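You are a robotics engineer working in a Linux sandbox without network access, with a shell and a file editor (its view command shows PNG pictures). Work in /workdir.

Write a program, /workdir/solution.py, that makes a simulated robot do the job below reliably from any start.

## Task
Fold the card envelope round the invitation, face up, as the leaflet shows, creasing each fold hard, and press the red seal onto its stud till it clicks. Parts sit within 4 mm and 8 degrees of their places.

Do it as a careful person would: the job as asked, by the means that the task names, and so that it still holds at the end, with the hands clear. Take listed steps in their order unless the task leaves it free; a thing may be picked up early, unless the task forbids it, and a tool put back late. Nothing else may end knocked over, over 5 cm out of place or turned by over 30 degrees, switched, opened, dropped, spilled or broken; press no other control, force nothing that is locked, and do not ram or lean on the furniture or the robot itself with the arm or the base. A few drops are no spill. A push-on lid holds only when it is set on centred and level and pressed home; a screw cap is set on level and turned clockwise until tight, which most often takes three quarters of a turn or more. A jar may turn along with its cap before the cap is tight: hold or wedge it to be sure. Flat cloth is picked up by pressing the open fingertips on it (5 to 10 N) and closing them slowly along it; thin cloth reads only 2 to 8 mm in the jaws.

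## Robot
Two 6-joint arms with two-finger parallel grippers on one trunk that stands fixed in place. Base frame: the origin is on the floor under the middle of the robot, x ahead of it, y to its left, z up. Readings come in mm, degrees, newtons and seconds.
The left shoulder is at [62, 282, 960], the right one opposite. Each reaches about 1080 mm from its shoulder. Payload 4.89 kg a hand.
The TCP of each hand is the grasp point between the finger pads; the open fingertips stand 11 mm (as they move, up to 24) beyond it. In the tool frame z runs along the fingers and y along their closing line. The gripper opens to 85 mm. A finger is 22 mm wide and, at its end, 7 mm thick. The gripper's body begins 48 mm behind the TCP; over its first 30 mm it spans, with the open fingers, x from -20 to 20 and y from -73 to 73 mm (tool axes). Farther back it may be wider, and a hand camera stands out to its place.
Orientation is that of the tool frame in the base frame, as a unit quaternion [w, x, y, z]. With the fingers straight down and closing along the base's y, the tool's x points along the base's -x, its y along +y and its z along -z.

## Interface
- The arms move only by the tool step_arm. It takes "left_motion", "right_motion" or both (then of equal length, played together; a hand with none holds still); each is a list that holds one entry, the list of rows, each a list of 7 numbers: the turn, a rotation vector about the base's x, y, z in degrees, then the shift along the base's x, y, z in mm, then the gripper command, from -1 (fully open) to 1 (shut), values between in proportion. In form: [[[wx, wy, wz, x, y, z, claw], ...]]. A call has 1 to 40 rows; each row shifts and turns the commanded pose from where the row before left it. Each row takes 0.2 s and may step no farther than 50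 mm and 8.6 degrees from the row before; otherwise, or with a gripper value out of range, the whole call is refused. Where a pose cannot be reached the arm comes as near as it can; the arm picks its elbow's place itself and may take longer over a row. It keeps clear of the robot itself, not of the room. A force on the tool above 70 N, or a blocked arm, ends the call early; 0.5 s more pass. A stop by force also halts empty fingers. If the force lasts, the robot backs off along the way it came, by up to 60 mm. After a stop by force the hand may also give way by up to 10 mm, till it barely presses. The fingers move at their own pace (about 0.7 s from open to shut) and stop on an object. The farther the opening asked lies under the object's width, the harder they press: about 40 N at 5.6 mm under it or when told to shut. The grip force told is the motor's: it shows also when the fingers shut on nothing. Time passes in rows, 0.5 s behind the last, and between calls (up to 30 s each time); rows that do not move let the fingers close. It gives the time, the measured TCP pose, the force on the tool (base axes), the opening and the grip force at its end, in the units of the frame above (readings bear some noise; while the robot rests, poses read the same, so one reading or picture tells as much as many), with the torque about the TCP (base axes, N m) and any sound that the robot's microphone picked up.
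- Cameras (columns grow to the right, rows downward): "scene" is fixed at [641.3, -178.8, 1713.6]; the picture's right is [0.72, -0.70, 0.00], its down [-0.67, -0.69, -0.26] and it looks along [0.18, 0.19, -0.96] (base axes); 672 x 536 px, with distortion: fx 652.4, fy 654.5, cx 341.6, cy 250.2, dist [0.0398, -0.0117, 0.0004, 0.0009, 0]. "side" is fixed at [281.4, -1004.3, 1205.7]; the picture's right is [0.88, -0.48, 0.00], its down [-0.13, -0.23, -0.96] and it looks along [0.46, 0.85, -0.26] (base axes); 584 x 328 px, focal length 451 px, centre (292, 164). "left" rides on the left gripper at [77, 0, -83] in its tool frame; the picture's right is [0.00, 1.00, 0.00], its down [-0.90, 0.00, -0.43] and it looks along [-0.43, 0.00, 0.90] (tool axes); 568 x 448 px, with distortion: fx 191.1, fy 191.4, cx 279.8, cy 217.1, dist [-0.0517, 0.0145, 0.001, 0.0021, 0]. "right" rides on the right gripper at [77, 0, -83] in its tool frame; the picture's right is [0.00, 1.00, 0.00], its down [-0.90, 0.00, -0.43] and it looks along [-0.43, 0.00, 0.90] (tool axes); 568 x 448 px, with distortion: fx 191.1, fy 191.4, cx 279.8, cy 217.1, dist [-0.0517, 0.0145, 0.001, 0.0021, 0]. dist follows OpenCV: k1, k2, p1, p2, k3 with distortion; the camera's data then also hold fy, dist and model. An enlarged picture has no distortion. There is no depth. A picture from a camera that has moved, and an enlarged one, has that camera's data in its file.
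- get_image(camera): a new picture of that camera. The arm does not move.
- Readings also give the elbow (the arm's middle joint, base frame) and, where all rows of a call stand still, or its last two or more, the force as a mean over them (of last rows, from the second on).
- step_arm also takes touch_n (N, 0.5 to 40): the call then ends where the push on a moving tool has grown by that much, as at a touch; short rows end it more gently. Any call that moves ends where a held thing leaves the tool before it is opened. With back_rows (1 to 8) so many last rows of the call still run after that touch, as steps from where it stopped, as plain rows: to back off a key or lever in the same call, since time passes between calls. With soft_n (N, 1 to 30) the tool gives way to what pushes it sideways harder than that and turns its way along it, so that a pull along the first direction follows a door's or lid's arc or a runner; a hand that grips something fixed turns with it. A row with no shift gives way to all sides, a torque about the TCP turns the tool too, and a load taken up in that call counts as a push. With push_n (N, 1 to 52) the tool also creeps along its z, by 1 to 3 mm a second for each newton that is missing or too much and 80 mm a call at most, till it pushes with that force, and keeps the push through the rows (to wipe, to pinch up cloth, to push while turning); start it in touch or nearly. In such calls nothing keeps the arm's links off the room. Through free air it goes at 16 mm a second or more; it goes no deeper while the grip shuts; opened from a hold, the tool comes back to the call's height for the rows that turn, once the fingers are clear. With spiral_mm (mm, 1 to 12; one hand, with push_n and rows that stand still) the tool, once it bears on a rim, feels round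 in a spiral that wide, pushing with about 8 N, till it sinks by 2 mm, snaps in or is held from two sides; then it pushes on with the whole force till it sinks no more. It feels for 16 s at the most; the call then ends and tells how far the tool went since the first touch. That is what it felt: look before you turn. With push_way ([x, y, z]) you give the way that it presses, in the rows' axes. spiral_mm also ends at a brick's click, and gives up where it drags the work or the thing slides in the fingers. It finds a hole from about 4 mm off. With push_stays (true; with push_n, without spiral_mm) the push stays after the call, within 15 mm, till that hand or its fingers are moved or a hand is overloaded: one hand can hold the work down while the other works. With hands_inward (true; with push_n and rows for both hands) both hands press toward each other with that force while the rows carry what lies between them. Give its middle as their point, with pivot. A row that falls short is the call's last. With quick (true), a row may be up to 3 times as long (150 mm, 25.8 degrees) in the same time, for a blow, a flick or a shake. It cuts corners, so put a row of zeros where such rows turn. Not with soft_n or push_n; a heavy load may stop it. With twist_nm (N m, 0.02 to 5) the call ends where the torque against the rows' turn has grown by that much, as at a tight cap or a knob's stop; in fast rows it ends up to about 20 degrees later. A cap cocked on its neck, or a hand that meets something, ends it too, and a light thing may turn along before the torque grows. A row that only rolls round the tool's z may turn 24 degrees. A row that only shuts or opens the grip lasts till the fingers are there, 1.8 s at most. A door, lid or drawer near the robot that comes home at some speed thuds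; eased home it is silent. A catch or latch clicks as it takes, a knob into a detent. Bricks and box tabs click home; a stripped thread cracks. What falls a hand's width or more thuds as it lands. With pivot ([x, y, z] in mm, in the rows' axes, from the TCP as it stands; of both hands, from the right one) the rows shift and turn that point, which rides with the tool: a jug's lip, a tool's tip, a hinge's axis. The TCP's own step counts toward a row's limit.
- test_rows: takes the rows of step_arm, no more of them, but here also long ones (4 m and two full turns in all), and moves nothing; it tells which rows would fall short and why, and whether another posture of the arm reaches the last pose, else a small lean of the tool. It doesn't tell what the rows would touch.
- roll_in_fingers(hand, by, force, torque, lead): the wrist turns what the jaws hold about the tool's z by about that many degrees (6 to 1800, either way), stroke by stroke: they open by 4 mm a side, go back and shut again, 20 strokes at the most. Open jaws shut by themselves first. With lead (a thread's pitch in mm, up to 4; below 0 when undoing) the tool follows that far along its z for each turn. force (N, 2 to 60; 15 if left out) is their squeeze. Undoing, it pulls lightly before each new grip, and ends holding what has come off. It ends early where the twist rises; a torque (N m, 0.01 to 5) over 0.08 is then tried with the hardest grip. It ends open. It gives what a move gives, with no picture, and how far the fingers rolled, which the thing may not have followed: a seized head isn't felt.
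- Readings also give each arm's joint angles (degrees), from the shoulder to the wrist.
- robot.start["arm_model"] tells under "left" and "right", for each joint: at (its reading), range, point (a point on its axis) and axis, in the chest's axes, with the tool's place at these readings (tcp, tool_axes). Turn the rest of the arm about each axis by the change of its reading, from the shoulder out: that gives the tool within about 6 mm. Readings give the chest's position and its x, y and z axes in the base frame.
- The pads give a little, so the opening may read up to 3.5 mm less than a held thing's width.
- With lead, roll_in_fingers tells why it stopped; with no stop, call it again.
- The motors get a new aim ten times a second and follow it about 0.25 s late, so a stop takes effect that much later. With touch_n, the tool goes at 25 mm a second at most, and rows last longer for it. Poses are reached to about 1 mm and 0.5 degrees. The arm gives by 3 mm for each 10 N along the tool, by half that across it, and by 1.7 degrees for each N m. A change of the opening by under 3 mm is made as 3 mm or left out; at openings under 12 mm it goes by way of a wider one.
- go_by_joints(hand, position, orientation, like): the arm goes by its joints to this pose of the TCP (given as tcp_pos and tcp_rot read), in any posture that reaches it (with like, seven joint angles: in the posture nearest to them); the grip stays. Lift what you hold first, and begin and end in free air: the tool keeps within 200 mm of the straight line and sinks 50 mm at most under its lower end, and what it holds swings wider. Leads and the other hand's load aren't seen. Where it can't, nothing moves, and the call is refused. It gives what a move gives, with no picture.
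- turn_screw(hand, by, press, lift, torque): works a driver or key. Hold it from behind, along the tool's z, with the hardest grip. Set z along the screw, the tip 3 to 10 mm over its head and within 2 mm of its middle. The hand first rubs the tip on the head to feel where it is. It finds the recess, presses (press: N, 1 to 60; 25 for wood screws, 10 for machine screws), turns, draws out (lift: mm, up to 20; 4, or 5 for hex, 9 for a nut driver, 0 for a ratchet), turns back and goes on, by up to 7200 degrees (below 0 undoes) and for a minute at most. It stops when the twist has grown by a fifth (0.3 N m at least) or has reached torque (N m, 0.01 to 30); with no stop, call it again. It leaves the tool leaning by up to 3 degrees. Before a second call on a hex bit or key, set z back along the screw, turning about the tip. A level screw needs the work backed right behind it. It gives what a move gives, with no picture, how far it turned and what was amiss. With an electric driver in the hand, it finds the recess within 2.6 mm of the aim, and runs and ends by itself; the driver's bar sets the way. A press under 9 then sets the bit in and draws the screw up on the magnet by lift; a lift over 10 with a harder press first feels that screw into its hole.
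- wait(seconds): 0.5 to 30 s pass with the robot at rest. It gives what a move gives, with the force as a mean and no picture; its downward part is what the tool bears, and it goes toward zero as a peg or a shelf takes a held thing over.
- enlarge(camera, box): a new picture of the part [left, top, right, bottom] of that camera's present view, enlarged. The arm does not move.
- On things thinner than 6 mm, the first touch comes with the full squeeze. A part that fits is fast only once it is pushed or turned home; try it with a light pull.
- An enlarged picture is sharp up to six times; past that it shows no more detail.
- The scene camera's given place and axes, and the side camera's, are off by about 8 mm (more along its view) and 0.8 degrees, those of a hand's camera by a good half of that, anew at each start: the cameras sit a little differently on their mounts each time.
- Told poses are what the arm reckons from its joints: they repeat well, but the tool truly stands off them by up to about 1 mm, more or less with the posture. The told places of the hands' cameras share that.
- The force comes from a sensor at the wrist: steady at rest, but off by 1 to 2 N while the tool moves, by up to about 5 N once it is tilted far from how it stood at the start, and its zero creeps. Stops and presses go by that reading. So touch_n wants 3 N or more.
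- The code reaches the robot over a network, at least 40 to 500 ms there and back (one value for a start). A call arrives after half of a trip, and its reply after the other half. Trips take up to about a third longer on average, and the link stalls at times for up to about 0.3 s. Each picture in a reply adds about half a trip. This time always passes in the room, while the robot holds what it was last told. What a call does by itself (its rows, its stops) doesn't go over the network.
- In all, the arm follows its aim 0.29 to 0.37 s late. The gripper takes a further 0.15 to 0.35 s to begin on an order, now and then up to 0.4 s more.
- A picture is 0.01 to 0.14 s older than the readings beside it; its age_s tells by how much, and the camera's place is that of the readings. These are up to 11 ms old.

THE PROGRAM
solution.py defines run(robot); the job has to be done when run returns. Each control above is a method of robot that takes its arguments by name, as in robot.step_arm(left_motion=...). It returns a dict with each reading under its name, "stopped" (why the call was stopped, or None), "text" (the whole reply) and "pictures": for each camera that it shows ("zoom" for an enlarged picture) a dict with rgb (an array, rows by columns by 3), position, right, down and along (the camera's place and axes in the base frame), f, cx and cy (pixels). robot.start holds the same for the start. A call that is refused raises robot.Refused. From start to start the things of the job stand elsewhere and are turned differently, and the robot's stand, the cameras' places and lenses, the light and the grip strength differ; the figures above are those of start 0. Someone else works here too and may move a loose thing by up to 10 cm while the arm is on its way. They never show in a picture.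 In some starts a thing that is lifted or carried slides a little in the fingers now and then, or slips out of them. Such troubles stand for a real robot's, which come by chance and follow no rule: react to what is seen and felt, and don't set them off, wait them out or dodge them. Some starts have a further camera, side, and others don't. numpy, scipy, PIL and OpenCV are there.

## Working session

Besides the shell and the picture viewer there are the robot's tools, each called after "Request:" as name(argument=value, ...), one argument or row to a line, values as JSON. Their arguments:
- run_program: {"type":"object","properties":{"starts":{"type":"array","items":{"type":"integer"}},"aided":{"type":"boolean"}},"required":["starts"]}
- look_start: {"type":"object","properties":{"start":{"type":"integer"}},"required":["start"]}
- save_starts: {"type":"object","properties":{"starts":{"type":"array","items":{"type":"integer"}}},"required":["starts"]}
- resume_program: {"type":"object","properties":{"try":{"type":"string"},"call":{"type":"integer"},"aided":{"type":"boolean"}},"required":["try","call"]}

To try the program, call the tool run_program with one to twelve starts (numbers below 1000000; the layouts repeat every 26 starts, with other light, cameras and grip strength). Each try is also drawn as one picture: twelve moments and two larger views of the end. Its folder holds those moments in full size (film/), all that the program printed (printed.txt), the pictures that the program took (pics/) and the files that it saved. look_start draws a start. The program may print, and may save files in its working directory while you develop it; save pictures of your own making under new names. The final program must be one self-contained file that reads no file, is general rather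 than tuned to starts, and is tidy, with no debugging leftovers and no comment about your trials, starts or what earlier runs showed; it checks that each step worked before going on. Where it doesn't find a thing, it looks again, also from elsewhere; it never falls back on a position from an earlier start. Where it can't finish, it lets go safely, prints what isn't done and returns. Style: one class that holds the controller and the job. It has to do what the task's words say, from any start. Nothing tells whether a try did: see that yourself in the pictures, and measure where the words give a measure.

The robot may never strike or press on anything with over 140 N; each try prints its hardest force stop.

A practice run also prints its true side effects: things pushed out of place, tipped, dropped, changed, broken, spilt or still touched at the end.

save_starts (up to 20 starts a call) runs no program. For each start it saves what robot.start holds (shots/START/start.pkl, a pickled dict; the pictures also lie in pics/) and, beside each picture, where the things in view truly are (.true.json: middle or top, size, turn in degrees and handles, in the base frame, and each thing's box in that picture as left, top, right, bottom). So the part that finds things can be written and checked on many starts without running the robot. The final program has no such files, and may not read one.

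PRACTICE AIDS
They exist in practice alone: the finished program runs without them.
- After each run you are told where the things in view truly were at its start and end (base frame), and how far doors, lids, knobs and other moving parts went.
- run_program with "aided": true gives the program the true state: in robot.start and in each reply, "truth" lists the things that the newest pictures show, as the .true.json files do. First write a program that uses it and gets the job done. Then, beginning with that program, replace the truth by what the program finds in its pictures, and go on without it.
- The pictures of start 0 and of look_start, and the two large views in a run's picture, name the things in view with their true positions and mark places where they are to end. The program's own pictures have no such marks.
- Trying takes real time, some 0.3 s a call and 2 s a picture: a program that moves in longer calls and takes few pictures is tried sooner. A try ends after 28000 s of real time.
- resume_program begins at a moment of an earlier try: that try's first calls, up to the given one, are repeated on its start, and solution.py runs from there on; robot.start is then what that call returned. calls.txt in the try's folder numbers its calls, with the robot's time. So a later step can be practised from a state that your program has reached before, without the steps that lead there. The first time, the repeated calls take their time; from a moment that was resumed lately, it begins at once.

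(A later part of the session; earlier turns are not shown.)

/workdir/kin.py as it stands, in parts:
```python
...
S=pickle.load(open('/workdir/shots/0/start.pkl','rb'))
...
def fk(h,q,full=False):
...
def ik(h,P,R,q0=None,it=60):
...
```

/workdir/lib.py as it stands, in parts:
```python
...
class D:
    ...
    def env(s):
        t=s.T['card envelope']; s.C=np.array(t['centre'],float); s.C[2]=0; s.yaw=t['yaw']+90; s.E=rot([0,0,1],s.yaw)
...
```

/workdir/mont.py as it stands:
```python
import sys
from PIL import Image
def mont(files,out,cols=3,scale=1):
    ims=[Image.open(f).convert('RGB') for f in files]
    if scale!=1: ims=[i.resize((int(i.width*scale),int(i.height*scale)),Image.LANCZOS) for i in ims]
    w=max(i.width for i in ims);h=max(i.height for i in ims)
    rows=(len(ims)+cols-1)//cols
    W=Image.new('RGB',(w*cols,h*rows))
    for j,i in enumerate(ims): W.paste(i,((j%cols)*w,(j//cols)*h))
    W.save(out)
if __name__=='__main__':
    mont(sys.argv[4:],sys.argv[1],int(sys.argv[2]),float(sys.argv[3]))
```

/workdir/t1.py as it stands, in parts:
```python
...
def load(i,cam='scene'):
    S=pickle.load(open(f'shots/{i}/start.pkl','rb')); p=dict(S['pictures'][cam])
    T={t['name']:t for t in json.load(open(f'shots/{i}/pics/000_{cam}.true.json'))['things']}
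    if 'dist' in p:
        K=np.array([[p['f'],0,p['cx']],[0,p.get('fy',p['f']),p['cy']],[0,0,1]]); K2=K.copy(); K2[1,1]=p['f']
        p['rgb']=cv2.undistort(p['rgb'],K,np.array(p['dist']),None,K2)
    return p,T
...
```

Request:
run_program(
  starts=[0,2,14,24],
  aided=true,
)

```text
start 0: the program ran to its end; ended at 89 s after 42 calls; force stops 0; side effects: none; picture: runs/019_start0/film.png
truly, at the start (base frame, mm): card envelope middle [805.0, 27.0, 751.0], turned -89.0 degrees; thick invitation middle [812.0, -218.0, 789.0], turned -89.0 degrees; red seal middle [782.0, 216.0, 753.0], turned -20.0 degrees; card envelope left flap middle [804.0, 109.0, 759.0], turned to 19.9 degrees (shut 180.0, open 0.0); card envelope long flap middle [700.0, 25.0, 761.0], turned to 13.6 degrees (shut 180.0, open 0.0); envelope board middle [787.0, 26.0, 764.0], turned -89.0 degrees; card envelope right flap middle [807.0, -56.0, 759.0], turned to 19.9 degrees (shut 180.0, open 0.0); card envelope top flap middle [906.0, 28.0, 761.0], turned to 14.6 degrees (shut 180.0, open 0.0)
truly, at the end (base frame, mm): card envelope middle [805.0, 27.0, 751.0], turned -89.0 degrees; thick invitation middle [812.0, -218.0, 789.0], turned -89.0 degrees; red seal middle [782.0, 216.0, 753.0], turned -20.0 degrees; card envelope right flap middle [807.0, -56.0, 759.0], turned to 19.9 degrees (shut 180.0, open 0.0); card envelope long flap middle [700.0, 25.0, 761.0], turned to 13.6 degrees (shut 180.0, open 0.0); envelope board middle [787.0, 26.0, 764.0], turned -89.0 degrees; card envelope left flap middle [804.0, 109.0, 759.0], turned to 19.9 degrees (shut 180.0, open 0.0); card envelope top flap middle [906.0, 28.0, 761.0], turned to 14.6 degrees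 (shut 180.0, open 0.0); yellow t-shirt middle [979.0, -474.0, 772.0], its own corners (two of the hem, then the upper outer ends) [[974.0, -394.0, 741.0], [983.0, -466.0, 741.0], [881.0, -523.0, 741.0], [1056.0, -419.0, 741.0]], the middle of its top edge [957.0, -557.0, 745.0], 20% lying open; envelope leaflet middle [1134.0, -64.0, 873.0], turned -79.0 degrees
truly, parts that move: card envelope left flap turns from 180 (shut) to 0 (open) degrees: 19.9 at the start, 19.9 to 19.9 on the way, 19.9 at the end; card envelope long flap turns from 180 (shut) to 0 (open) degrees: 13.6 at the start, 13.6 to 13.6 on the way, 13.6 at the end; card envelope right flap turns from 180 (shut) to 0 (open) degrees: 19.9 at the start, 19.9 to 19.9 on the way, 19.9 at the end; card envelope top flap turns from 180 (shut) to 0 (open) degrees: 14.6 at the start, 14.6 to 14.6 on the way, 14.6 at the end
{'name': 'red seal', 'centre': [782.0, 216.0, 753.0], 'size': [33.0, 33.0, 11.0], 'yaw': -20.0, 'tilt': 0, 'foot_top_z': [748.0, 759.0]}
touch l p=[676.1 143.4 771.1] F=[-2.3  0.9  7.6] 20 14 20 15 env=[805.0, 27.0] -89.0
   >> the left forearm leant on something, up to 35 N | stops so far: 1 | stopped in row 6 (left hand): the arm was blocked; the commanded pose is now the measured one
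   >> the left forearm leant on something, up to 14 N | stops so far: 1
   >> the left forearm leant on something, up to 10 N | stops so far: 1
   >> the left forearm leant on something, up to 12 N | stops so far: 1
   >> the left forearm leant on something, up to 13 N | stops so far: 1
   >> the left forearm leant on something, up to 11 N | stops so far: 1
   >> the left forearm leant on something, up to 10 N | stops so far: 1
   >> the left forearm leant on something, up to 10 N | stops so far: 1
touch r p=[680.3 -94.7 773. ] F=[-0.2 -0.7  1.3] 20 14 20 15 env=[805.0, 27.0] -89.0
   >> the left forearm leant on something, up to 11 N | stops so far: 1
   >> the left forearm leant on something, up to 11 N | stops so far: 1
   >> the left forearm leant on something, up to 11 N | stops so far: 1
   >> the left forearm leant on something, up to 12 N | stops so far: 1
   >> the left forearm leant on something, up to 11 N | stops so far: 1

start 2: the program ran to its end; ended at 94 s after 42 calls; force stops 0; side effects: none; picture: runs/019_start2/film.png
truly, at the start (base frame, mm): card envelope middle [855.0, 143.0, 751.0], turned -89.0 degrees; thick invitation middle [861.0, -102.0, 789.0], turned -89.0 degrees; red seal middle [819.0, 406.0, 753.0], turned 77.0 degrees; card envelope long flap middle [749.0, 141.0, 761.0], turned to 13.6 degrees (shut 180.0, open 0.0); card envelope left flap middle [853.0, 225.0, 759.0], turned to 19.9 degrees (shut 180.0, open 0.0)
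truly, at the end (base frame, mm): card envelope middle [855.0, 143.0, 751.0], turned -89.0 degrees; thick invitation middle [861.0, -102.0, 789.0], turned -89.0 degrees; red seal middle [819.0, 406.0, 753.0], turned 77.0 degrees; card envelope right flap middle [856.0, 60.0, 759.0], turned to 19.9 degrees (shut 180.0, open 0.0); card envelope long flap middle [749.0, 141.0, 761.0], turned to 13.6 degrees (shut 180.0, open 0.0); envelope board middle [837.0, 143.0, 764.0], turned -89.0 degrees; card envelope left flap middle [853.0, 225.0, 759.0], turned to 19.9 degrees (shut 180.0, open 0.0); card envelope top flap middle [955.0, 145.0, 761.0], turned to 14.6 degrees (shut 180.0, open 0.0); yellow t-shirt middle [1029.0, -374.0, 772.0], its own corners (two of the hem, then the upper outer ends) [[1024.0, -294.0, 741.0], [1033.0, -366.0, 741.0], [931.0, -423.0, 741.0], [1106.0, -319.0, 741.0]], the middle of its top edge [1007.0, -457.0, 745.0], 20% lying open
truly, parts that move: card envelope long flap turns from 180 (shut) to 0 (open) degrees: 13.6 at the start, 13.6 to 13.6 on the way, 13.6 at the end; card envelope left flap turns from 180 (shut) to 0 (open) degrees: 19.9 at the start, 19.9 to 19.9 on the way, 19.9 at the end; card envelope right flap turns from 180 (shut) to 0 (open) degrees: 19.9 at the start, 19.9 to 19.9 on the way, 19.9 at the end; card envelope top flap turns from 180 (shut) to 0 (open) degrees: 14.6 at the start, 14.6 to 14.6 on the way, 14.6 at the end
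{'name': 'red seal', 'centre': [819.0, 406.0, 753.0], 'size': [33.0, 33.0, 11.0], 'yaw': 77.0, 'tilt': 0, 'foot_top_z': [748.0, 759.0]}
touch l p=[726.6 260.1 770.9] F=[-2.2 -1.3  4.8] 20 14 20 15 env=[855.0, 143.0] -89.0
   >> the left forearm leant on something, up to 53 N | hardest press of base, trunk or arm so far: 47 N | stops so far: 1 | stopped in row 6 (left hand): the arm was blocked (forearm on something outside); the commanded pose is now the measured one
   >> the left forearm leant on something, up to 22 N | hardest press of base, trunk or arm so far: 47 N | stops so far: 1
   >> the left forearm leant on something, up to 18 N | hardest press of base, trunk or arm so far: 47 N | stops so far: 1
   >> the left forearm leant on something, up to 19 N | hardest press of base, trunk or arm so far: 47 N | stops so far: 1
   >> the left forearm leant on something, up to 19 N | hardest press of base, trunk or arm so far: 47 N | stops so far: 1
   >> the left forearm leant on something, up to 19 N | hardest press of base, trunk or arm so far: 47 N | stops so far: 1
   >> the left forearm leant on something, up to 17 N | hardest press of base, trunk or arm so far: 47 N | stops so far: 1
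   >> the left forearm leant on something, up to 17 N | hardest press of base, trunk or arm so far: 47 N | stops so far: 1
touch r p=[730.2  21.2 772.3] F=[ 1.2 -4.4  1.7] 20 14 20 15 env=[855.0, 143.0] -89.0
   >> the left forearm leant on something, up to 18 N | hardest press of base, trunk or arm so far: 47 N | stops so far: 1
   >> the left forearm leant on something, up to 18 N | hardest press of base, trunk or arm so far: 47 N | stops so far: 1
   >> the left forearm leant on something, up to 18 N | hardest press of base, trunk or arm so far: 47 N | stops so far: 1
   >> the left forearm leant on something, up to 21 N | hardest press of base, trunk or arm so far: 47 N | stops so far: 1
   >> the left forearm leant on something, up to 18 N | hardest press of base, trunk or arm so far: 47 N | stops so far: 1

start 14: the program ran to its end; ended at 96 s after 42 calls; force stops 0; side effects: none; picture: runs/019_start14/film.png
truly, at the start (base frame, mm): card envelope middle [811.0, 56.0, 751.0], turned -88.0 degrees; thick invitation middle [822.0, -189.0, 789.0], turned -88.0 degrees; red seal middle [787.0, 256.0, 753.0], turned 142.0 degrees; card envelope long flap middle [705.0, 52.0, 761.0], turned to 13.6 degrees (shut 180.0, open 0.0); card envelope left flap middle [807.0, 138.0, 759.0], turned to 19.9 degrees (shut 180.0, open 0.0); card envelope right flap middle [814.0, -27.0, 759.0], turned to 19.9 degrees (shut 180.0, open 0.0)
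truly, at the end (base frame, mm): card envelope middle [811.0, 56.0, 751.0], turned -88.0 degrees; thick invitation middle [822.0, -189.0, 789.0], turned -88.0 degrees; red seal middle [787.0, 256.0, 753.0], turned 142.0 degrees; card envelope right flap middle [814.0, -27.0, 759.0], turned to 19.9 degrees (shut 180.0, open 0.0); card envelope left flap middle [807.0, 138.0, 759.0], turned to 19.9 degrees (shut 180.0, open 0.0); card envelope long flap middle [705.0, 52.0, 761.0], turned to 13.6 degrees (shut 180.0, open 0.0); envelope board middle [793.0, 55.0, 764.0], turned -88.0 degrees; card envelope top flap middle [911.0, 59.0, 761.0], turned to 14.6 degrees (shut 180.0, open 0.0); yellow t-shirt middle [979.0, -474.0, 772.0], its own corners (two of the hem, then the upper outer ends) [[974.0, -394.0, 741.0], [983.0, -466.0, 741.0], [881.0, -523.0, 741.0], [1056.0, -419.0, 741.0]], the middle of its top edge [957.0, -557.0, 745.0], 20% lying open; envelope leaflet middle [1135.0, -96.0, 873.0], turned -96.0 degrees
truly, parts that move: card envelope long flap turns from 180 (shut) to 0 (open) degrees: 13.6 at the start, 13.6 to 13.6 on the way, 13.6 at the end; card envelope left flap turns from 180 (shut) to 0 (open) degrees: 19.9 at the start, 19.9 to 19.9 on the way, 19.9 at the end; card envelope right flap turns from 180 (shut) to 0 (open) degrees: 19.9 at the start, 19.9 to 19.9 on the way, 19.9 at the end; card envelope top flap turns from 180 (shut) to 0 (open) degrees: 14.6 at the start, 14.6 to 14.6 on the way, 14.6 at the end
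{'name': 'red seal', 'centre': [787.0, 256.0, 753.0], 'size': [33.0, 33.0, 11.0], 'yaw': 142.0, 'tilt': 0, 'foot_top_z': [748.0, 759.0]}
touch l p=[680.4 170.8 771.5] F=[1.5 1.6 4.7] 20 14 20 15 env=[811.0, 56.0] -88.0
   >> the left forearm leant on something, up to 30 N | stops so far: 1 | stopped in row 5 (left hand): the arm was blocked; the commanded pose is now the measured one
   >> the left forearm leant on something, up to 4 N | stops so far: 1
   >> stops so far: 1
   >> stops so far: 1
   >> the left forearm leant on something, up to 6 N | stops so far: 1
   >> stops so far: 1
   >> stops so far: 1
   >> stops so far: 1
touch r p=[688.9 -66.9 771.2] F=[0.6 1.3 5.6] 20 14 20 15 env=[811.0, 56.0] -88.0
   >> stops so far: 1
   >> stops so far: 1
   >> stops so far: 1
   >> the left forearm leant on something, up to 4 N | stops so far: 1
   >> stops so far: 1

start 24: the program ran to its end; ended at 86 s after 42 calls; force stops 0; side effects: none; picture: runs/019_start24/film.png
truly, at the start (base frame, mm): card envelope middle [815.0, 80.0, 751.0], turned -86.0 degrees; thick invitation middle [834.0, -165.0, 789.0], turned -86.0 degrees; red seal middle [759.0, 351.0, 753.0], turned 37.0 degrees; card envelope left flap middle [809.0, 162.0, 759.0], turned to 19.9 degrees (shut 180.0, open 0.0); card envelope long flap middle [709.0, 72.0, 761.0], turned to 13.6 degrees (shut 180.0, open 0.0); envelope board middle [797.0, 78.0, 764.0], turned -86.0 degrees
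truly, at the end (base frame, mm): card envelope middle [815.0, 80.0, 751.0], turned -86.0 degrees; thick invitation middle [834.0, -165.0, 789.0], turned -86.0 degrees; red seal middle [759.0, 351.0, 753.0], turned 37.0 degrees; card envelope right flap middle [820.0, -3.0, 759.0], turned to 19.9 degrees (shut 180.0, open 0.0); card envelope left flap middle [809.0, 162.0, 759.0], turned to 19.9 degrees (shut 180.0, open 0.0); card envelope long flap middle [709.0, 72.0, 761.0], turned to 13.6 degrees (shut 180.0, open 0.0); envelope board middle [797.0, 78.0, 764.0], turned -86.0 degrees; card envelope top flap middle [915.0, 87.0, 761.0], turned to 14.6 degrees (shut 180.0, open 0.0); yellow t-shirt middle [979.0, -474.0, 772.0], its own corners (two of the hem, then the upper outer ends) [[974.0, -394.0, 741.0], [983.0, -466.0, 741.0], [881.0, -523.0, 741.0], [1056.0, -419.0, 741.0]], the middle of its top edge [957.0, -557.0, 745.0], 20% lying open
truly, parts that move: card envelope left flap turns from 180 (shut) to 0 (open) degrees: 19.9 at the start, 19.9 to 19.9 on the way, 19.9 at the end; card envelope long flap turns from 180 (shut) to 0 (open) degrees: 13.6 at the start, 13.6 to 13.6 on the way, 13.6 at the end; card envelope right flap turns from 180 (shut) to 0 (open) degrees: 19.9 at the start, 19.9 to 19.9 on the way, 19.9 at the end; card envelope top flap turns from 180 (shut) to 0 (open) degrees: 14.6 at the start, 14.6 to 14.6 on the way, 14.6 at the end
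{'name': 'red seal', 'centre': [759.0, 351.0, 753.0], 'size': [33.0, 33.0, 11.0], 'yaw': 37.0, 'tilt': 0, 'foot_top_z': [748.0, 759.0]}
touch l p=[680.9 189.9 772.2] F=[ 0.7 -0.3  0.8] 20 14 20 15 env=[815.0, 80.0] -86.0
   >> the left forearm leant on something, up to 34 N | stops so far: 1 | stopped in row 5 (left hand): the arm was blocked; the commanded pose is now the measured one
   >> the left forearm leant on something, up to 11 N | stops so far: 1
   >> the left forearm leant on something, up to 10 N | stops so far: 1
   >> the left forearm leant on something, up to 11 N | stops so far: 1
   >> the left forearm leant on something, up to 13 N | stops so far: 1
   >> the left forearm leant on something, up to 11 N | stops so far: 1
   >> the left forearm leant on something, up to 10 N | stops so far: 1
   >> the left forearm leant on something, up to 10 N | stops so far: 1
touch r p=[697.1 -48.1 772.6] F=[-2.9 -1.   2. ] 20 14 20 15 env=[815.0, 80.0] -86.0
   >> the left forearm leant on something, up to 11 N | stops so far: 1
   >> the left forearm leant on something, up to 10 N | stops so far: 1
   >> the left forearm leant on something, up to 12 N | stops so far: 1
   >> the left forearm leant on something, up to 13 N | stops so far: 1
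   >> the left forearm leant on something, up to 11 N | stops so far: 1
```

View /workdir/runs/019_start2/film.png

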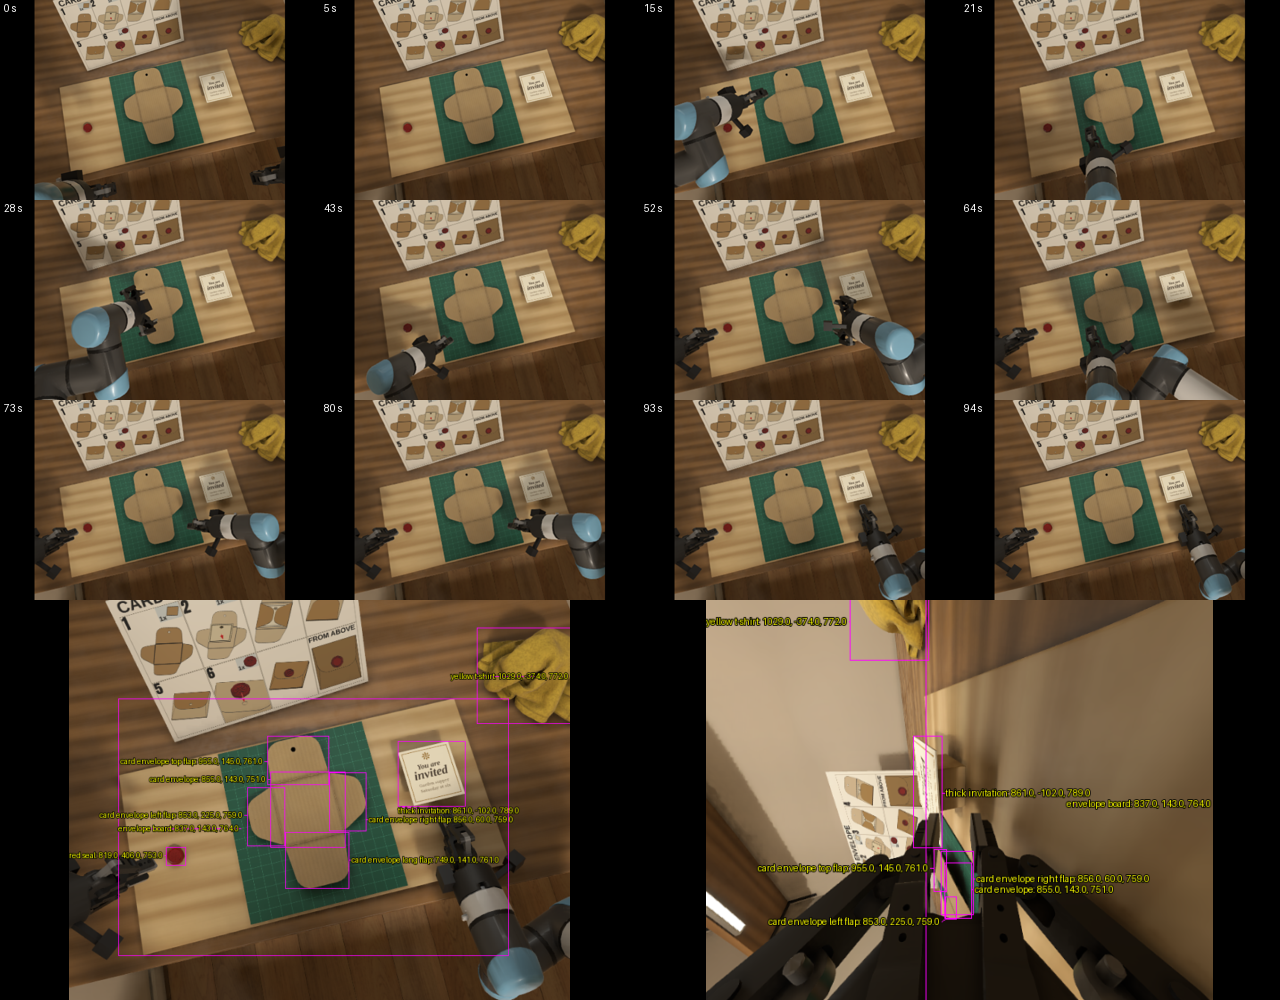

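```bash
cd /workdir && python3 mont.py view/a.png 3 0.9 shots/0/pics/000_side.png shots/2/pics/000_side.png shots/14/pics/000_side.png shots/0/pics/000_left.png shots/2/pics/000_left.png shots/24/pics/000_scene.png; cat runs/019_start2/calls.txt | tr '\n' ';'
```

```text
1 1.6 s step_arm;2 4.2 s step_arm;3 4.6 s get_image;4 5.4 s enlarge;5 9.9 s step_arm;6 10.3 s enlarge;7 15.4 s step_arm;8 15.8 s enlarge;9 20.3 s step_arm;10 20.7 s enlarge;11 28.2 s step_arm;12 28.6 s enlarge;13 31.3 s step_arm;14 31.7 s enlarge;15 37.5 s step_arm;16 39.1 s step_arm;17 41.1 s step_arm;18 43.1 s step_arm;19 44.9 s step_arm;20 45.2 s enlarge;21 47.6 s step_arm;22 52.4 s step_arm;23 52.8 s enlarge;24 57.5 s step_arm;25 57.9 s enlarge;26 63.6 s step_arm;27 64.0 s enlarge;28 67.2 s step_arm;29 67.5 s enlarge;30 73.3 s step_arm;31 75.7 s step_arm;32 77.7 s step_arm;33 79.6 s step_arm;34 81.4 s step_arm;35 81.8 s enlarge;36 87.5 s step_arm;37 87.9 s enlarge;38 90.6 s step_arm;39 91.0 s enlarge;40 92.9 s step_arm;41 93.3 s enlarge;42 94.1 s enlarge;
```

View /workdir/view/a.png

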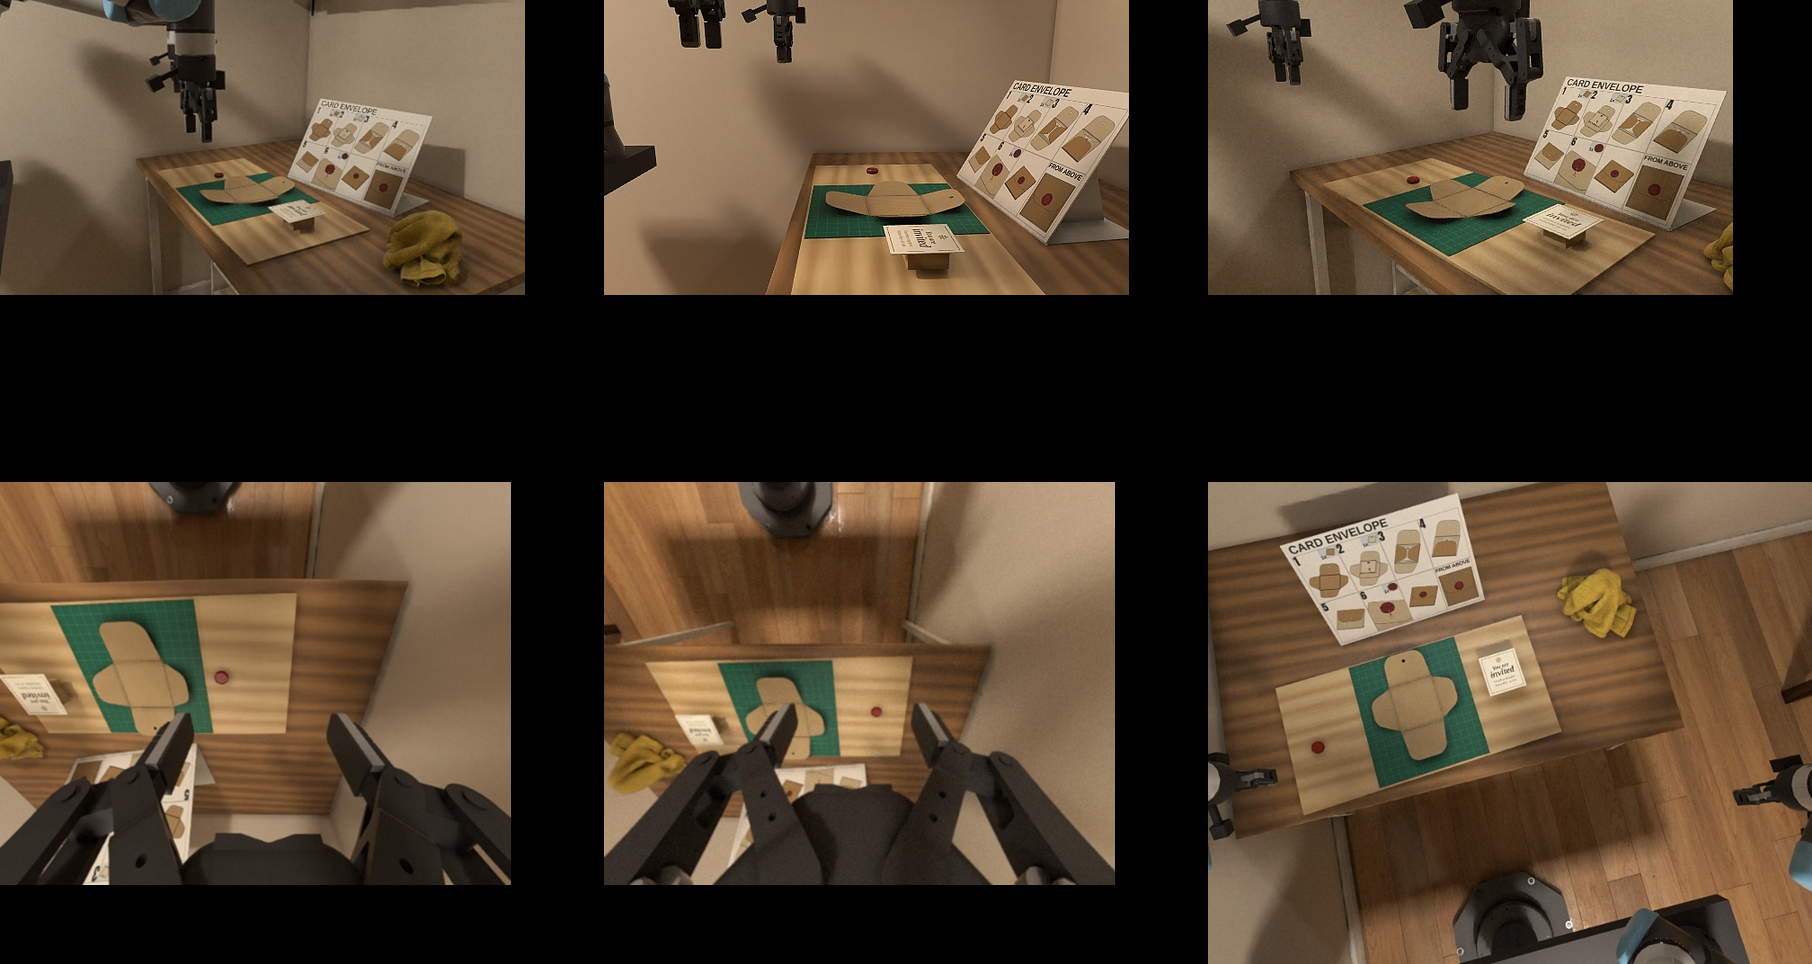

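```bash
cd /workdir && cat > t2.py <<'EOF'
import pickle,glob,numpy as np
from kin import *
np.set_printoptions(precision=0,suppress=True,linewidth=200)
for s in (0,2,14,24):
    f=glob.glob(f'runs/019_start{s}/z*_R0.pk')[0]; c,poses,T=pickle.load(open(f,'rb'))
    P,R=poses['left']; q,e,a=ik('left',P,R); p,r,pts,ax=fk('left',q,True)
    print(s,'env',T['card envelope']['centre'],'tcp',P,q); print(pts)
print(S['arm_model']['left'])
EOF
python3 t2.py
cat > t3.py <<'EOF'
import numpy as np,cv2
from t1 import load
ims=[]
for i in range(26):
    p,T=load(i,'left')
    xs=np.arange(1000,560,-3.); ys=np.arange(900,300,-3.)
    X=np.stack([*np.meshgrid(xs,ys,indexing='ij'),np.full((len(xs),len(ys)),740.)],-1)-p['position']
    z=X@p['along']; im=cv2.remap(p['rgb'],(p['cx']+p['f']*(X@p['right'])/z).astype('f4'),(p['cy']+p['f']*(X@p['down'])/z).astype('f4'),1)
    e=T['card envelope']['centre'] if 'card envelope' in T else load(i)[1]['card envelope']['centre']
    for y,c in ((600,(0,255,0)),(700,(0,255,0)),(e[1]+550,(255,0,0))): cv2.line(im,(int((900-y)/3),0),(int((900-y)/3),30),c)
    cv2.putText(im,f'{i} y{e[1]:.0f}',(2,140),0,.5,(255,255,255)); ims.append(im)
ims+=[ims[0]*0]*2
cv2.imwrite('view/a.png',np.vstack([np.hstack(ims[k:k+7]) for k in range(0,28,7)])[...,::-1])
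EOF
python3 t3.py
```

```text
0 env [805.0, 27.0, 751.0] tcp [723. 303. 926.] [-15.  25.   0. 104. 138.  51.  13.]
[[  60.  420.  960.]
 [  96.  287.  960.]
 [  96.  287.  960.]
 [ 235.  460. 1345.]
 [ 527.  540. 1096.]
 [ 560.  417. 1096.]
 [ 684.  385. 1035.]]
2 env [855.0, 143.0, 751.0] tcp [769. 421. 929.] [-24.  31.   0.  93. 124.  49.   1.]
[[  60.  420.  960.]
 [ 117.  294.  960.]
 [ 117.  294.  960.]
 [ 259.  503. 1326.]
 [ 558.  638. 1111.]
 [ 611.  522. 1111.]
 [ 729.  505. 1037.]]
14 env [811.0, 56.0, 751.0] tcp [740. 303. 909.] [-15.  28.   0. 103. 142.  51.  16.]
[[  60.  420.  960.]
 [  95.  287.  960.]
 [  95.  287.  960.]
 [ 256.  465. 1335.]
 [ 540.  540. 1075.]
 [ 573.  417. 1075.]
 [ 697.  385. 1017.]]
24 env [815.0, 80.0, 751.0] tcp [746. 306. 896.] [-15.  30.   0. 103. 145.  51.  18.]
[[  60.  420.  960.]
 [  95.  287.  960.]
 [  95.  287.  960.]
 [ 267.  467. 1328.]
 [ 542.  540. 1059.]
 [ 575.  418. 1059.]
 [ 701.  386. 1004.]]
{'at': [-0.83, 19.02, 0.0, 83.34, 102.31, 89.99, -0.82], 'range': [[-170.0, 170.0], [-95.0, 112.0], [0.0, 0.0], [2.0, 164.0], [-66.0, 273.0], [-170.0, 170.0], [-175.0, 175.0]], 'point': [[60.0, 420.0, 0.0], [62.0, 282.0, 0.0], [62.0, 282.0, 0.0], [198.6, 415.0, 401.8], [581.5, 420.5, 317.8], [583.3, 293.5, 317.8], [683.2, 295.0, 217.7]], 'axis': [[0.0, 0.0, -1.0], [-0.0144, 0.9999, 0.0], [0.0, 0.0, 0.0], [-0.0144, 0.9999, 0.0], [0.0144, -0.9999, 0.0], [0.9999, 0.0144, -0.0009], [0.0009, 0.0002, 1.0]], 'slides': [False, False, False, False, False, False, False], 'tcp': [683.1, 294.9, 75.7], 'tool_axes': [[-1.0, -0.0001, 0.0009], [-0.0001, 1.0, -0.0002], [-0.0009, -0.0002, -1.0]]}
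```

View /workdir/view/a.png

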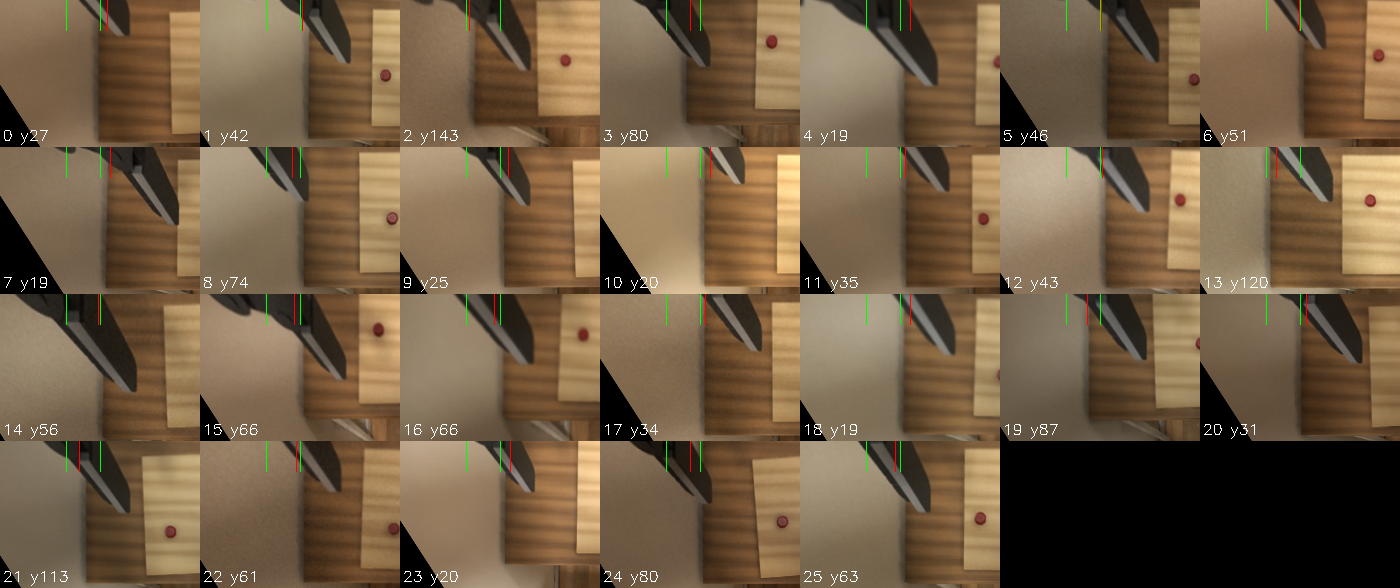

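```bash
cd /workdir && ls runs/019_start14/*.png | tr '\n' ' '; python3 mont.py view/a.png 4 0.8 $(ls runs/019_start14/z*.png | tail -n +2)
```

```text
runs/019_start14/film.png runs/019_start14/z01_sc0.png runs/019_start14/z02_scene.png runs/019_start14/z03_L0.png runs/019_start14/z04_L1.png runs/019_start14/z05_L2.png runs/019_start14/z06_L3.png runs/019_start14/z07_seal.png runs/019_start14/z08_Lwork.png runs/019_start14/z09_R0.png runs/019_start14/z10_R1.png runs/019_start14/z11_R2.png runs/019_start14/z12_R3.png runs/019_start14/z13_Rwork.png runs/019_start14/z14_card.png runs/019_start14/z15_card2.png runs/019_start14/z16_card3.png runs/019_start14/z17_card4.png 
```

View /workdir/view/a.png

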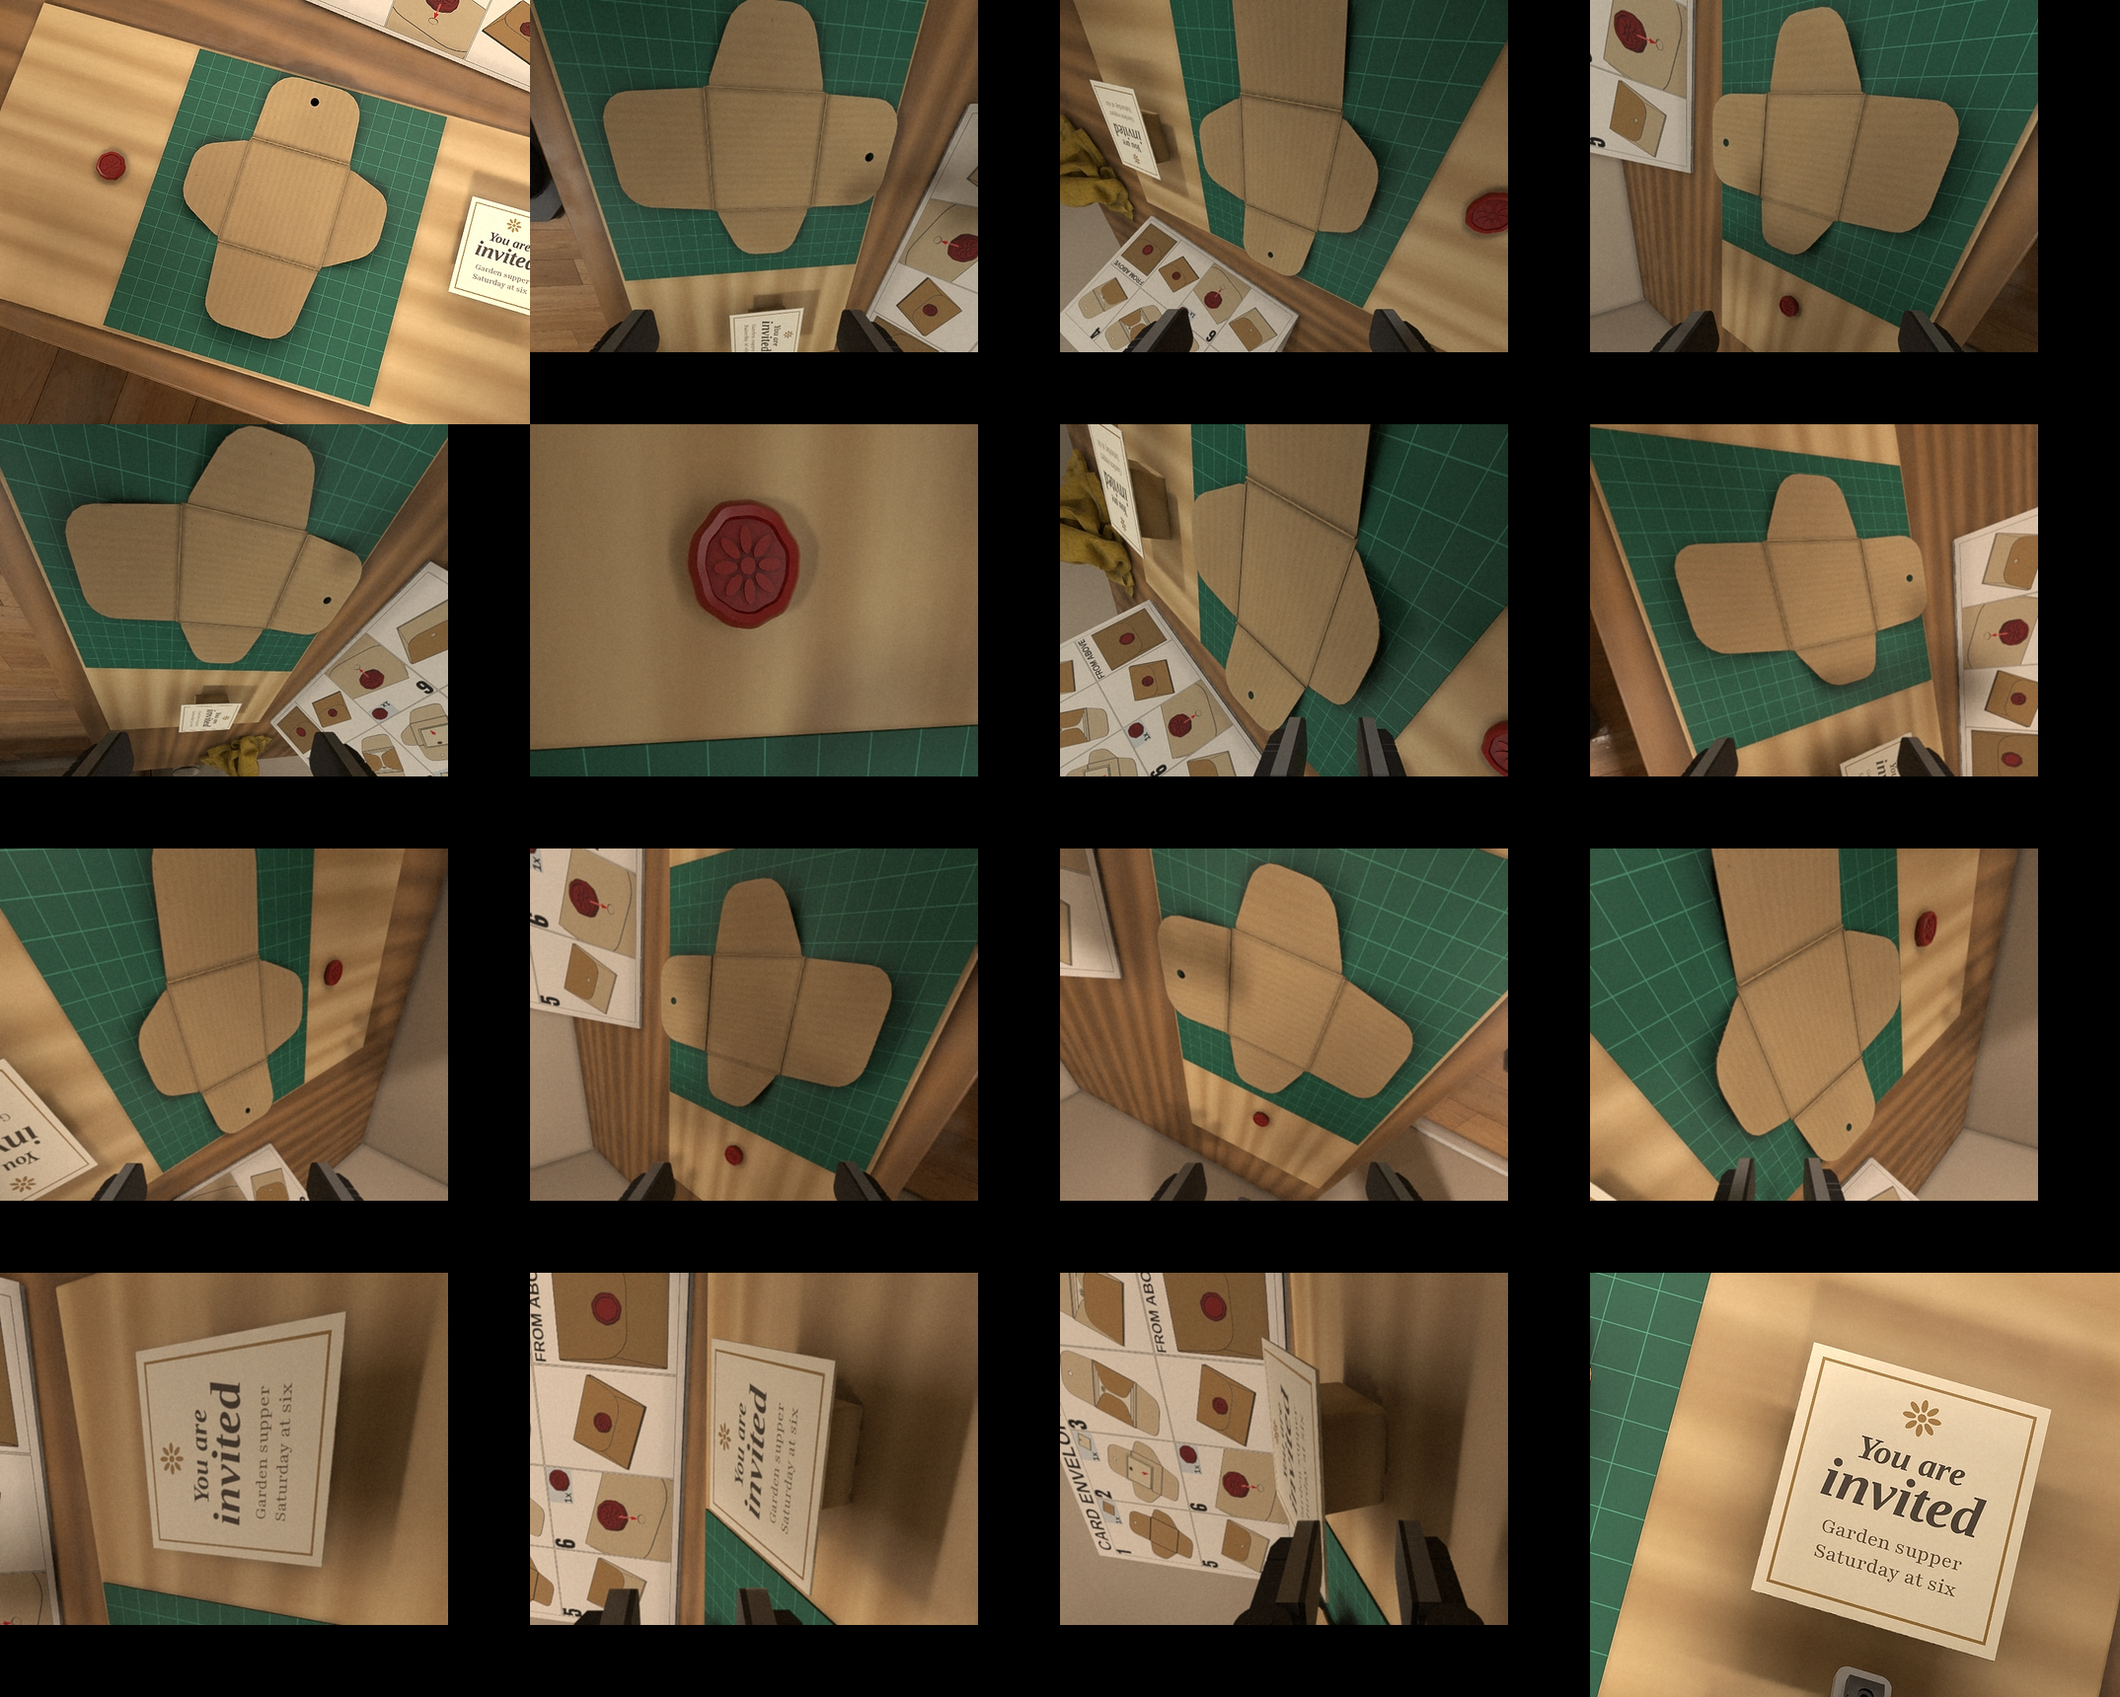

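```bash
cd /workdir && cat > v1.py <<'EOF'
import numpy as np, cv2, pickle, glob
from PIL import Image
from scipy.optimize import least_squares
from scipy.spatial.transform import Rotation
np.set_printoptions(precision=2,suppress=True,linewidth=200)
SIDE=[(0,59),(5,57.3),(40,40.5),(45,37),(50,32),(54,24),(56,15)]
FLAPS={'left':dict(az=90,hinge=59,z=2.7,rest=19.9,shape=SIDE),'right':dict(az=-90,hinge=59,z=2.7,rest=19.9,shape=SIDE),
'long':dict(az=180,hinge=63,z=3.3,rest=13.6,shape=[(0,58.5),(70,50),(80,46),(85,42.5),(90,36),(93,24)]),
'top':dict(az=0,hinge=63,z=4,rest=14.6,shape=[(0,58.5),(55,54),(65,50),(70,47),(75,41.5),(79,31),(80,22)])}
def rz(d): return Rotation.from_euler('z',d,degrees=True).as_matrix()
def segs(corners,step):
    out=[]
    for a,b in zip(corners[:-1],corners[1:]):
        n=max(1,round(np.linalg.norm(b-a)/step)); t=np.linspace(a,b,n+1); out+=zip(t[:-1],t[1:])
    return np.array(out)
def flap2d(f,step=4):
    s=np.array(f['shape'],float); return segs(np.vstack([s*[1,-1],s[::-1]]),step)
def lift3(f,rs,th,face=None):
    c,s=np.cos(np.radians(th)),np.sin(np.radians(th)); h=(f['z']-1.3) if face is None else face
    r=rs[...,0]
    return np.stack([f['hinge']+r*c+h*s,rs[...,1],f['z']+r*s-h*c],-1)@rz(f['az']).T
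def outline(env,ang,S2):
    return np.vstack([lift3(f,S2[n],a) for (n,f),a in zip(FLAPS.items(),ang)])@rz(env[3]).T+env[:3]
def mkview(f):
    c,poses,T=pickle.load(open(f,'rb')); rgb=np.array(Image.open(f[:-3]+'.png'))
    n=f.split('_')[-1]; cam='scene' if n.startswith(('scene','card4')) else 'left' if n.startswith(('L','seal')) else 'right'
    im=cv2.GaussianBlur(rgb.astype('f4'),(0,0),.8); L=np.log(im+4)
    return dict(cam=cam,rgb=rgb,im=im,log=L,pos=np.array(c['position']),axes=np.array([c['right'],c['down'],c['along']]),f=c['f'],c=np.array([c['cx'],c['cy']]),mount=np.eye(3) if cam=='scene' else poses[cam][1],T=T,name=n[:-3],poses=poses)
def camera(v,trim):
    t=trim[v['cam']]; return v['pos']+v['mount']@t[:3],v['axes']@Rotation.from_rotvec(v['mount']@t[3:],degrees=True).as_matrix().T
def project(v,trim,X):
    p,A=camera(v,trim); d=(X-p)@A.T; z=np.maximum(d[...,2:],1); return v['c']+v['f']*d[...,:2]/z, z[...,0]/v['f']
def samp(m,uv): return cv2.remap(m,uv.astype('f4'),None,cv2.INTER_LINEAR,borderMode=cv2.BORDER_CONSTANT,borderValue=np.nan)
def edges(v,trim,S,reach,hue=(1.5,-1,-.5),need=1.0,ch=0):
    uv,sc=project(v,trim,S); m=uv.mean(1); sc=sc.mean(1); t=uv[:,1]-uv[:,0]; t/=np.linalg.norm(t,axis=1,keepdims=True)
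    n=np.c_[-t[:,1],t[:,0]]
    R=int(reach/np.median(sc))+1; W=6; o=np.arange(-R-W,R+W+1.)
    H=v['log']@np.array(hue,'f4'); V=v['im'][...,ch].copy()
    pts=m[:,None]+o[None,:,None]*n[:,None]
    h=np.mean([samp(H,pts+k*t[:,None]) for k in (-1.5,0,1.5)],0); val=np.mean([samp(V,pts+k*t[:,None]) for k in (-1.5,0,1.5)],0)
    win=np.lib.stride_tricks.sliding_window_view
    hw,vw=win(h,2*W+1,1),win(val,2*W+1,1)
    step=hw[...,:W-2].mean(-1)-hw[...,W+3:].mean(-1)
    score=np.nan_to_num(np.where(step>need,vw[...,W-1]-vw[...,W+1],0))
    k=score.argmax(1); i=np.arange(len(m)); ok=score[i,k]>0
    w=vw[i,k]; g=np.maximum(w[:,W-3:W+3]-w[:,W-2:W+4],0)**2
    off=k-R+(g@np.arange(-2.5,3))/(g.sum(1)+1e-9)
    return i[ok],(m+off[:,None]*n)[ok],n[ok]
def calib(views,env0,S2,trim0=None,verbose=False,angs=1.):
    cams=['scene','left','right']; rest=np.array([f['rest'] for f in FLAPS.values()])
    x0=np.r_[env0,rest,np.zeros(18)]; sig=np.r_[30,30,20,5,[angs]*4,[8,8,12,.6,.6,.6],[3,3,3,.35,.35,.35]*2]
    un=lambda x:(x[:4],x[4:8],dict(zip(cams,x[8:].reshape(3,6))))
    x=x0.copy()
    for reach in (30,15,6,3,2):
        e,a,tr=un(x); S=outline(e,a,S2); E=[edges(v,tr,S,reach) for v in views]
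        def res(x,raw=False):
            e,a,tr=un(x); P=outline(e,a,S2).mean(1); out=[]
            for v,(i,q,n) in zip(views,E):
                uv,sc=project(v,tr,P[i]); out.append(((q-uv)*n).sum(1)*sc)
            if raw: return out
            r=np.concatenate(out); c=max(.4,reach/5)
            return np.r_[np.sign(r)*np.sqrt(np.log1p((r/c)**2))*c/1.0,(x-x0)/sig]
        x=least_squares(res,x,max_nfev=8).x
    return un(x),E,res(x,True)
if __name__=='__main__':
  import time
  S2={n:flap2d(f) for n,f in FLAPS.items()}
  for s in (0,2,14,24):
    fs=sorted(glob.glob(f'runs/019_start{s}/z*.pk')); V=[mkview(f) for f in fs[1:]]
    views=[v for v in V if v['name'] in 'scene L0 L1 L2 L3 R0 R1 R2 R3'.split()]
    t=V[0]['T']['card envelope']; e0=np.r_[t['centre'][:2],750,t['yaw']+90]
    t0=time.time(); (e,a,tr),E,r=calib(views,e0+[6,-8,5,1],S2)
    print(s,e-e0,a,'t',round(time.time()-t0,1)); print('  ',tr); print('  ',[(len(x),round(float(np.median(abs(x))),2)) for x in r])
    pickle.dump((e,a,tr),open(f'view/cal{s}.pk','wb'))
EOF
python3 v1.py
```

```text
0 [ 0.94 -0.3  -1.94 -0.05] [20.   19.67 13.34 14.93] t 0.6
   {'scene': array([ 1.22, -0.37,  6.85, -0.21, -0.41, -0.34]), 'left': array([-4.24, -5.33, 10.97,  0.49, -0.03,  0.23]), 'right': array([-2.21, -0.49,  1.48,  0.15, -0.07, -0.32])}
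   [(174, 0.18), (178, 0.27), (134, 0.24), (186, 0.34), (145, 0.2), (169, 0.37), (154, 0.17), (117, 1.46), (163, 0.39)]
2 [-0.58 -0.27  0.93 -0.  ] [20.03 19.41 13.54 14.52] t 0.6
   {'scene': array([-2.79, -1.02, -2.09,  0.23,  0.12,  0.04]), 'left': array([  0.82,  -1.52, -10.03,  -0.22,  -0.03,  -0.1 ]), 'right': array([ 0.38,  0.25, -3.65,  0.04, -0.44,  0.26])}
   [(175, 0.17), (178, 0.71), (141, 0.23), (177, 0.27), (144, 0.33), (176, 0.25), (161, 0.21), (143, 0.36), (181, 0.14)]
14 [-0.1  -0.07 -1.15  0.25] [19.9  19.76 13.65 14.58] t 0.6
   {'scene': array([-0.26,  7.17, -5.21,  0.59, -0.13, -0.19]), 'left': array([-10.12,   0.86,  13.9 ,  -0.34,  -0.26,  -0.33]), 'right': array([-2.63,  0.12,  3.74,  0.04,  0.51,  0.17])}
   [(145, 0.16), (168, 0.38), (135, 0.15), (189, 0.22), (146, 0.2), (166, 0.26), (151, 0.17), (109, 0.57), (155, 0.2)]
24 [-1.59  0.27  2.    0.13] [20.02 19.67 13.71 14.65] t 0.6
   {'scene': array([-2.07, -2.97, -5.68, -0.43,  0.11, -0.38]), 'left': array([-6.24, -4.15, -2.95,  0.05,  0.  ,  0.09]), 'right': array([-6.18,  0.03,  5.4 ,  0.25, -0.48, -0.01])}
   [(189, 0.15), (174, 0.38), (143, 0.24), (189, 0.4), (148, 0.27), (177, 0.37), (159, 0.17), (129, 0.53), (178, 0.18)]
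```

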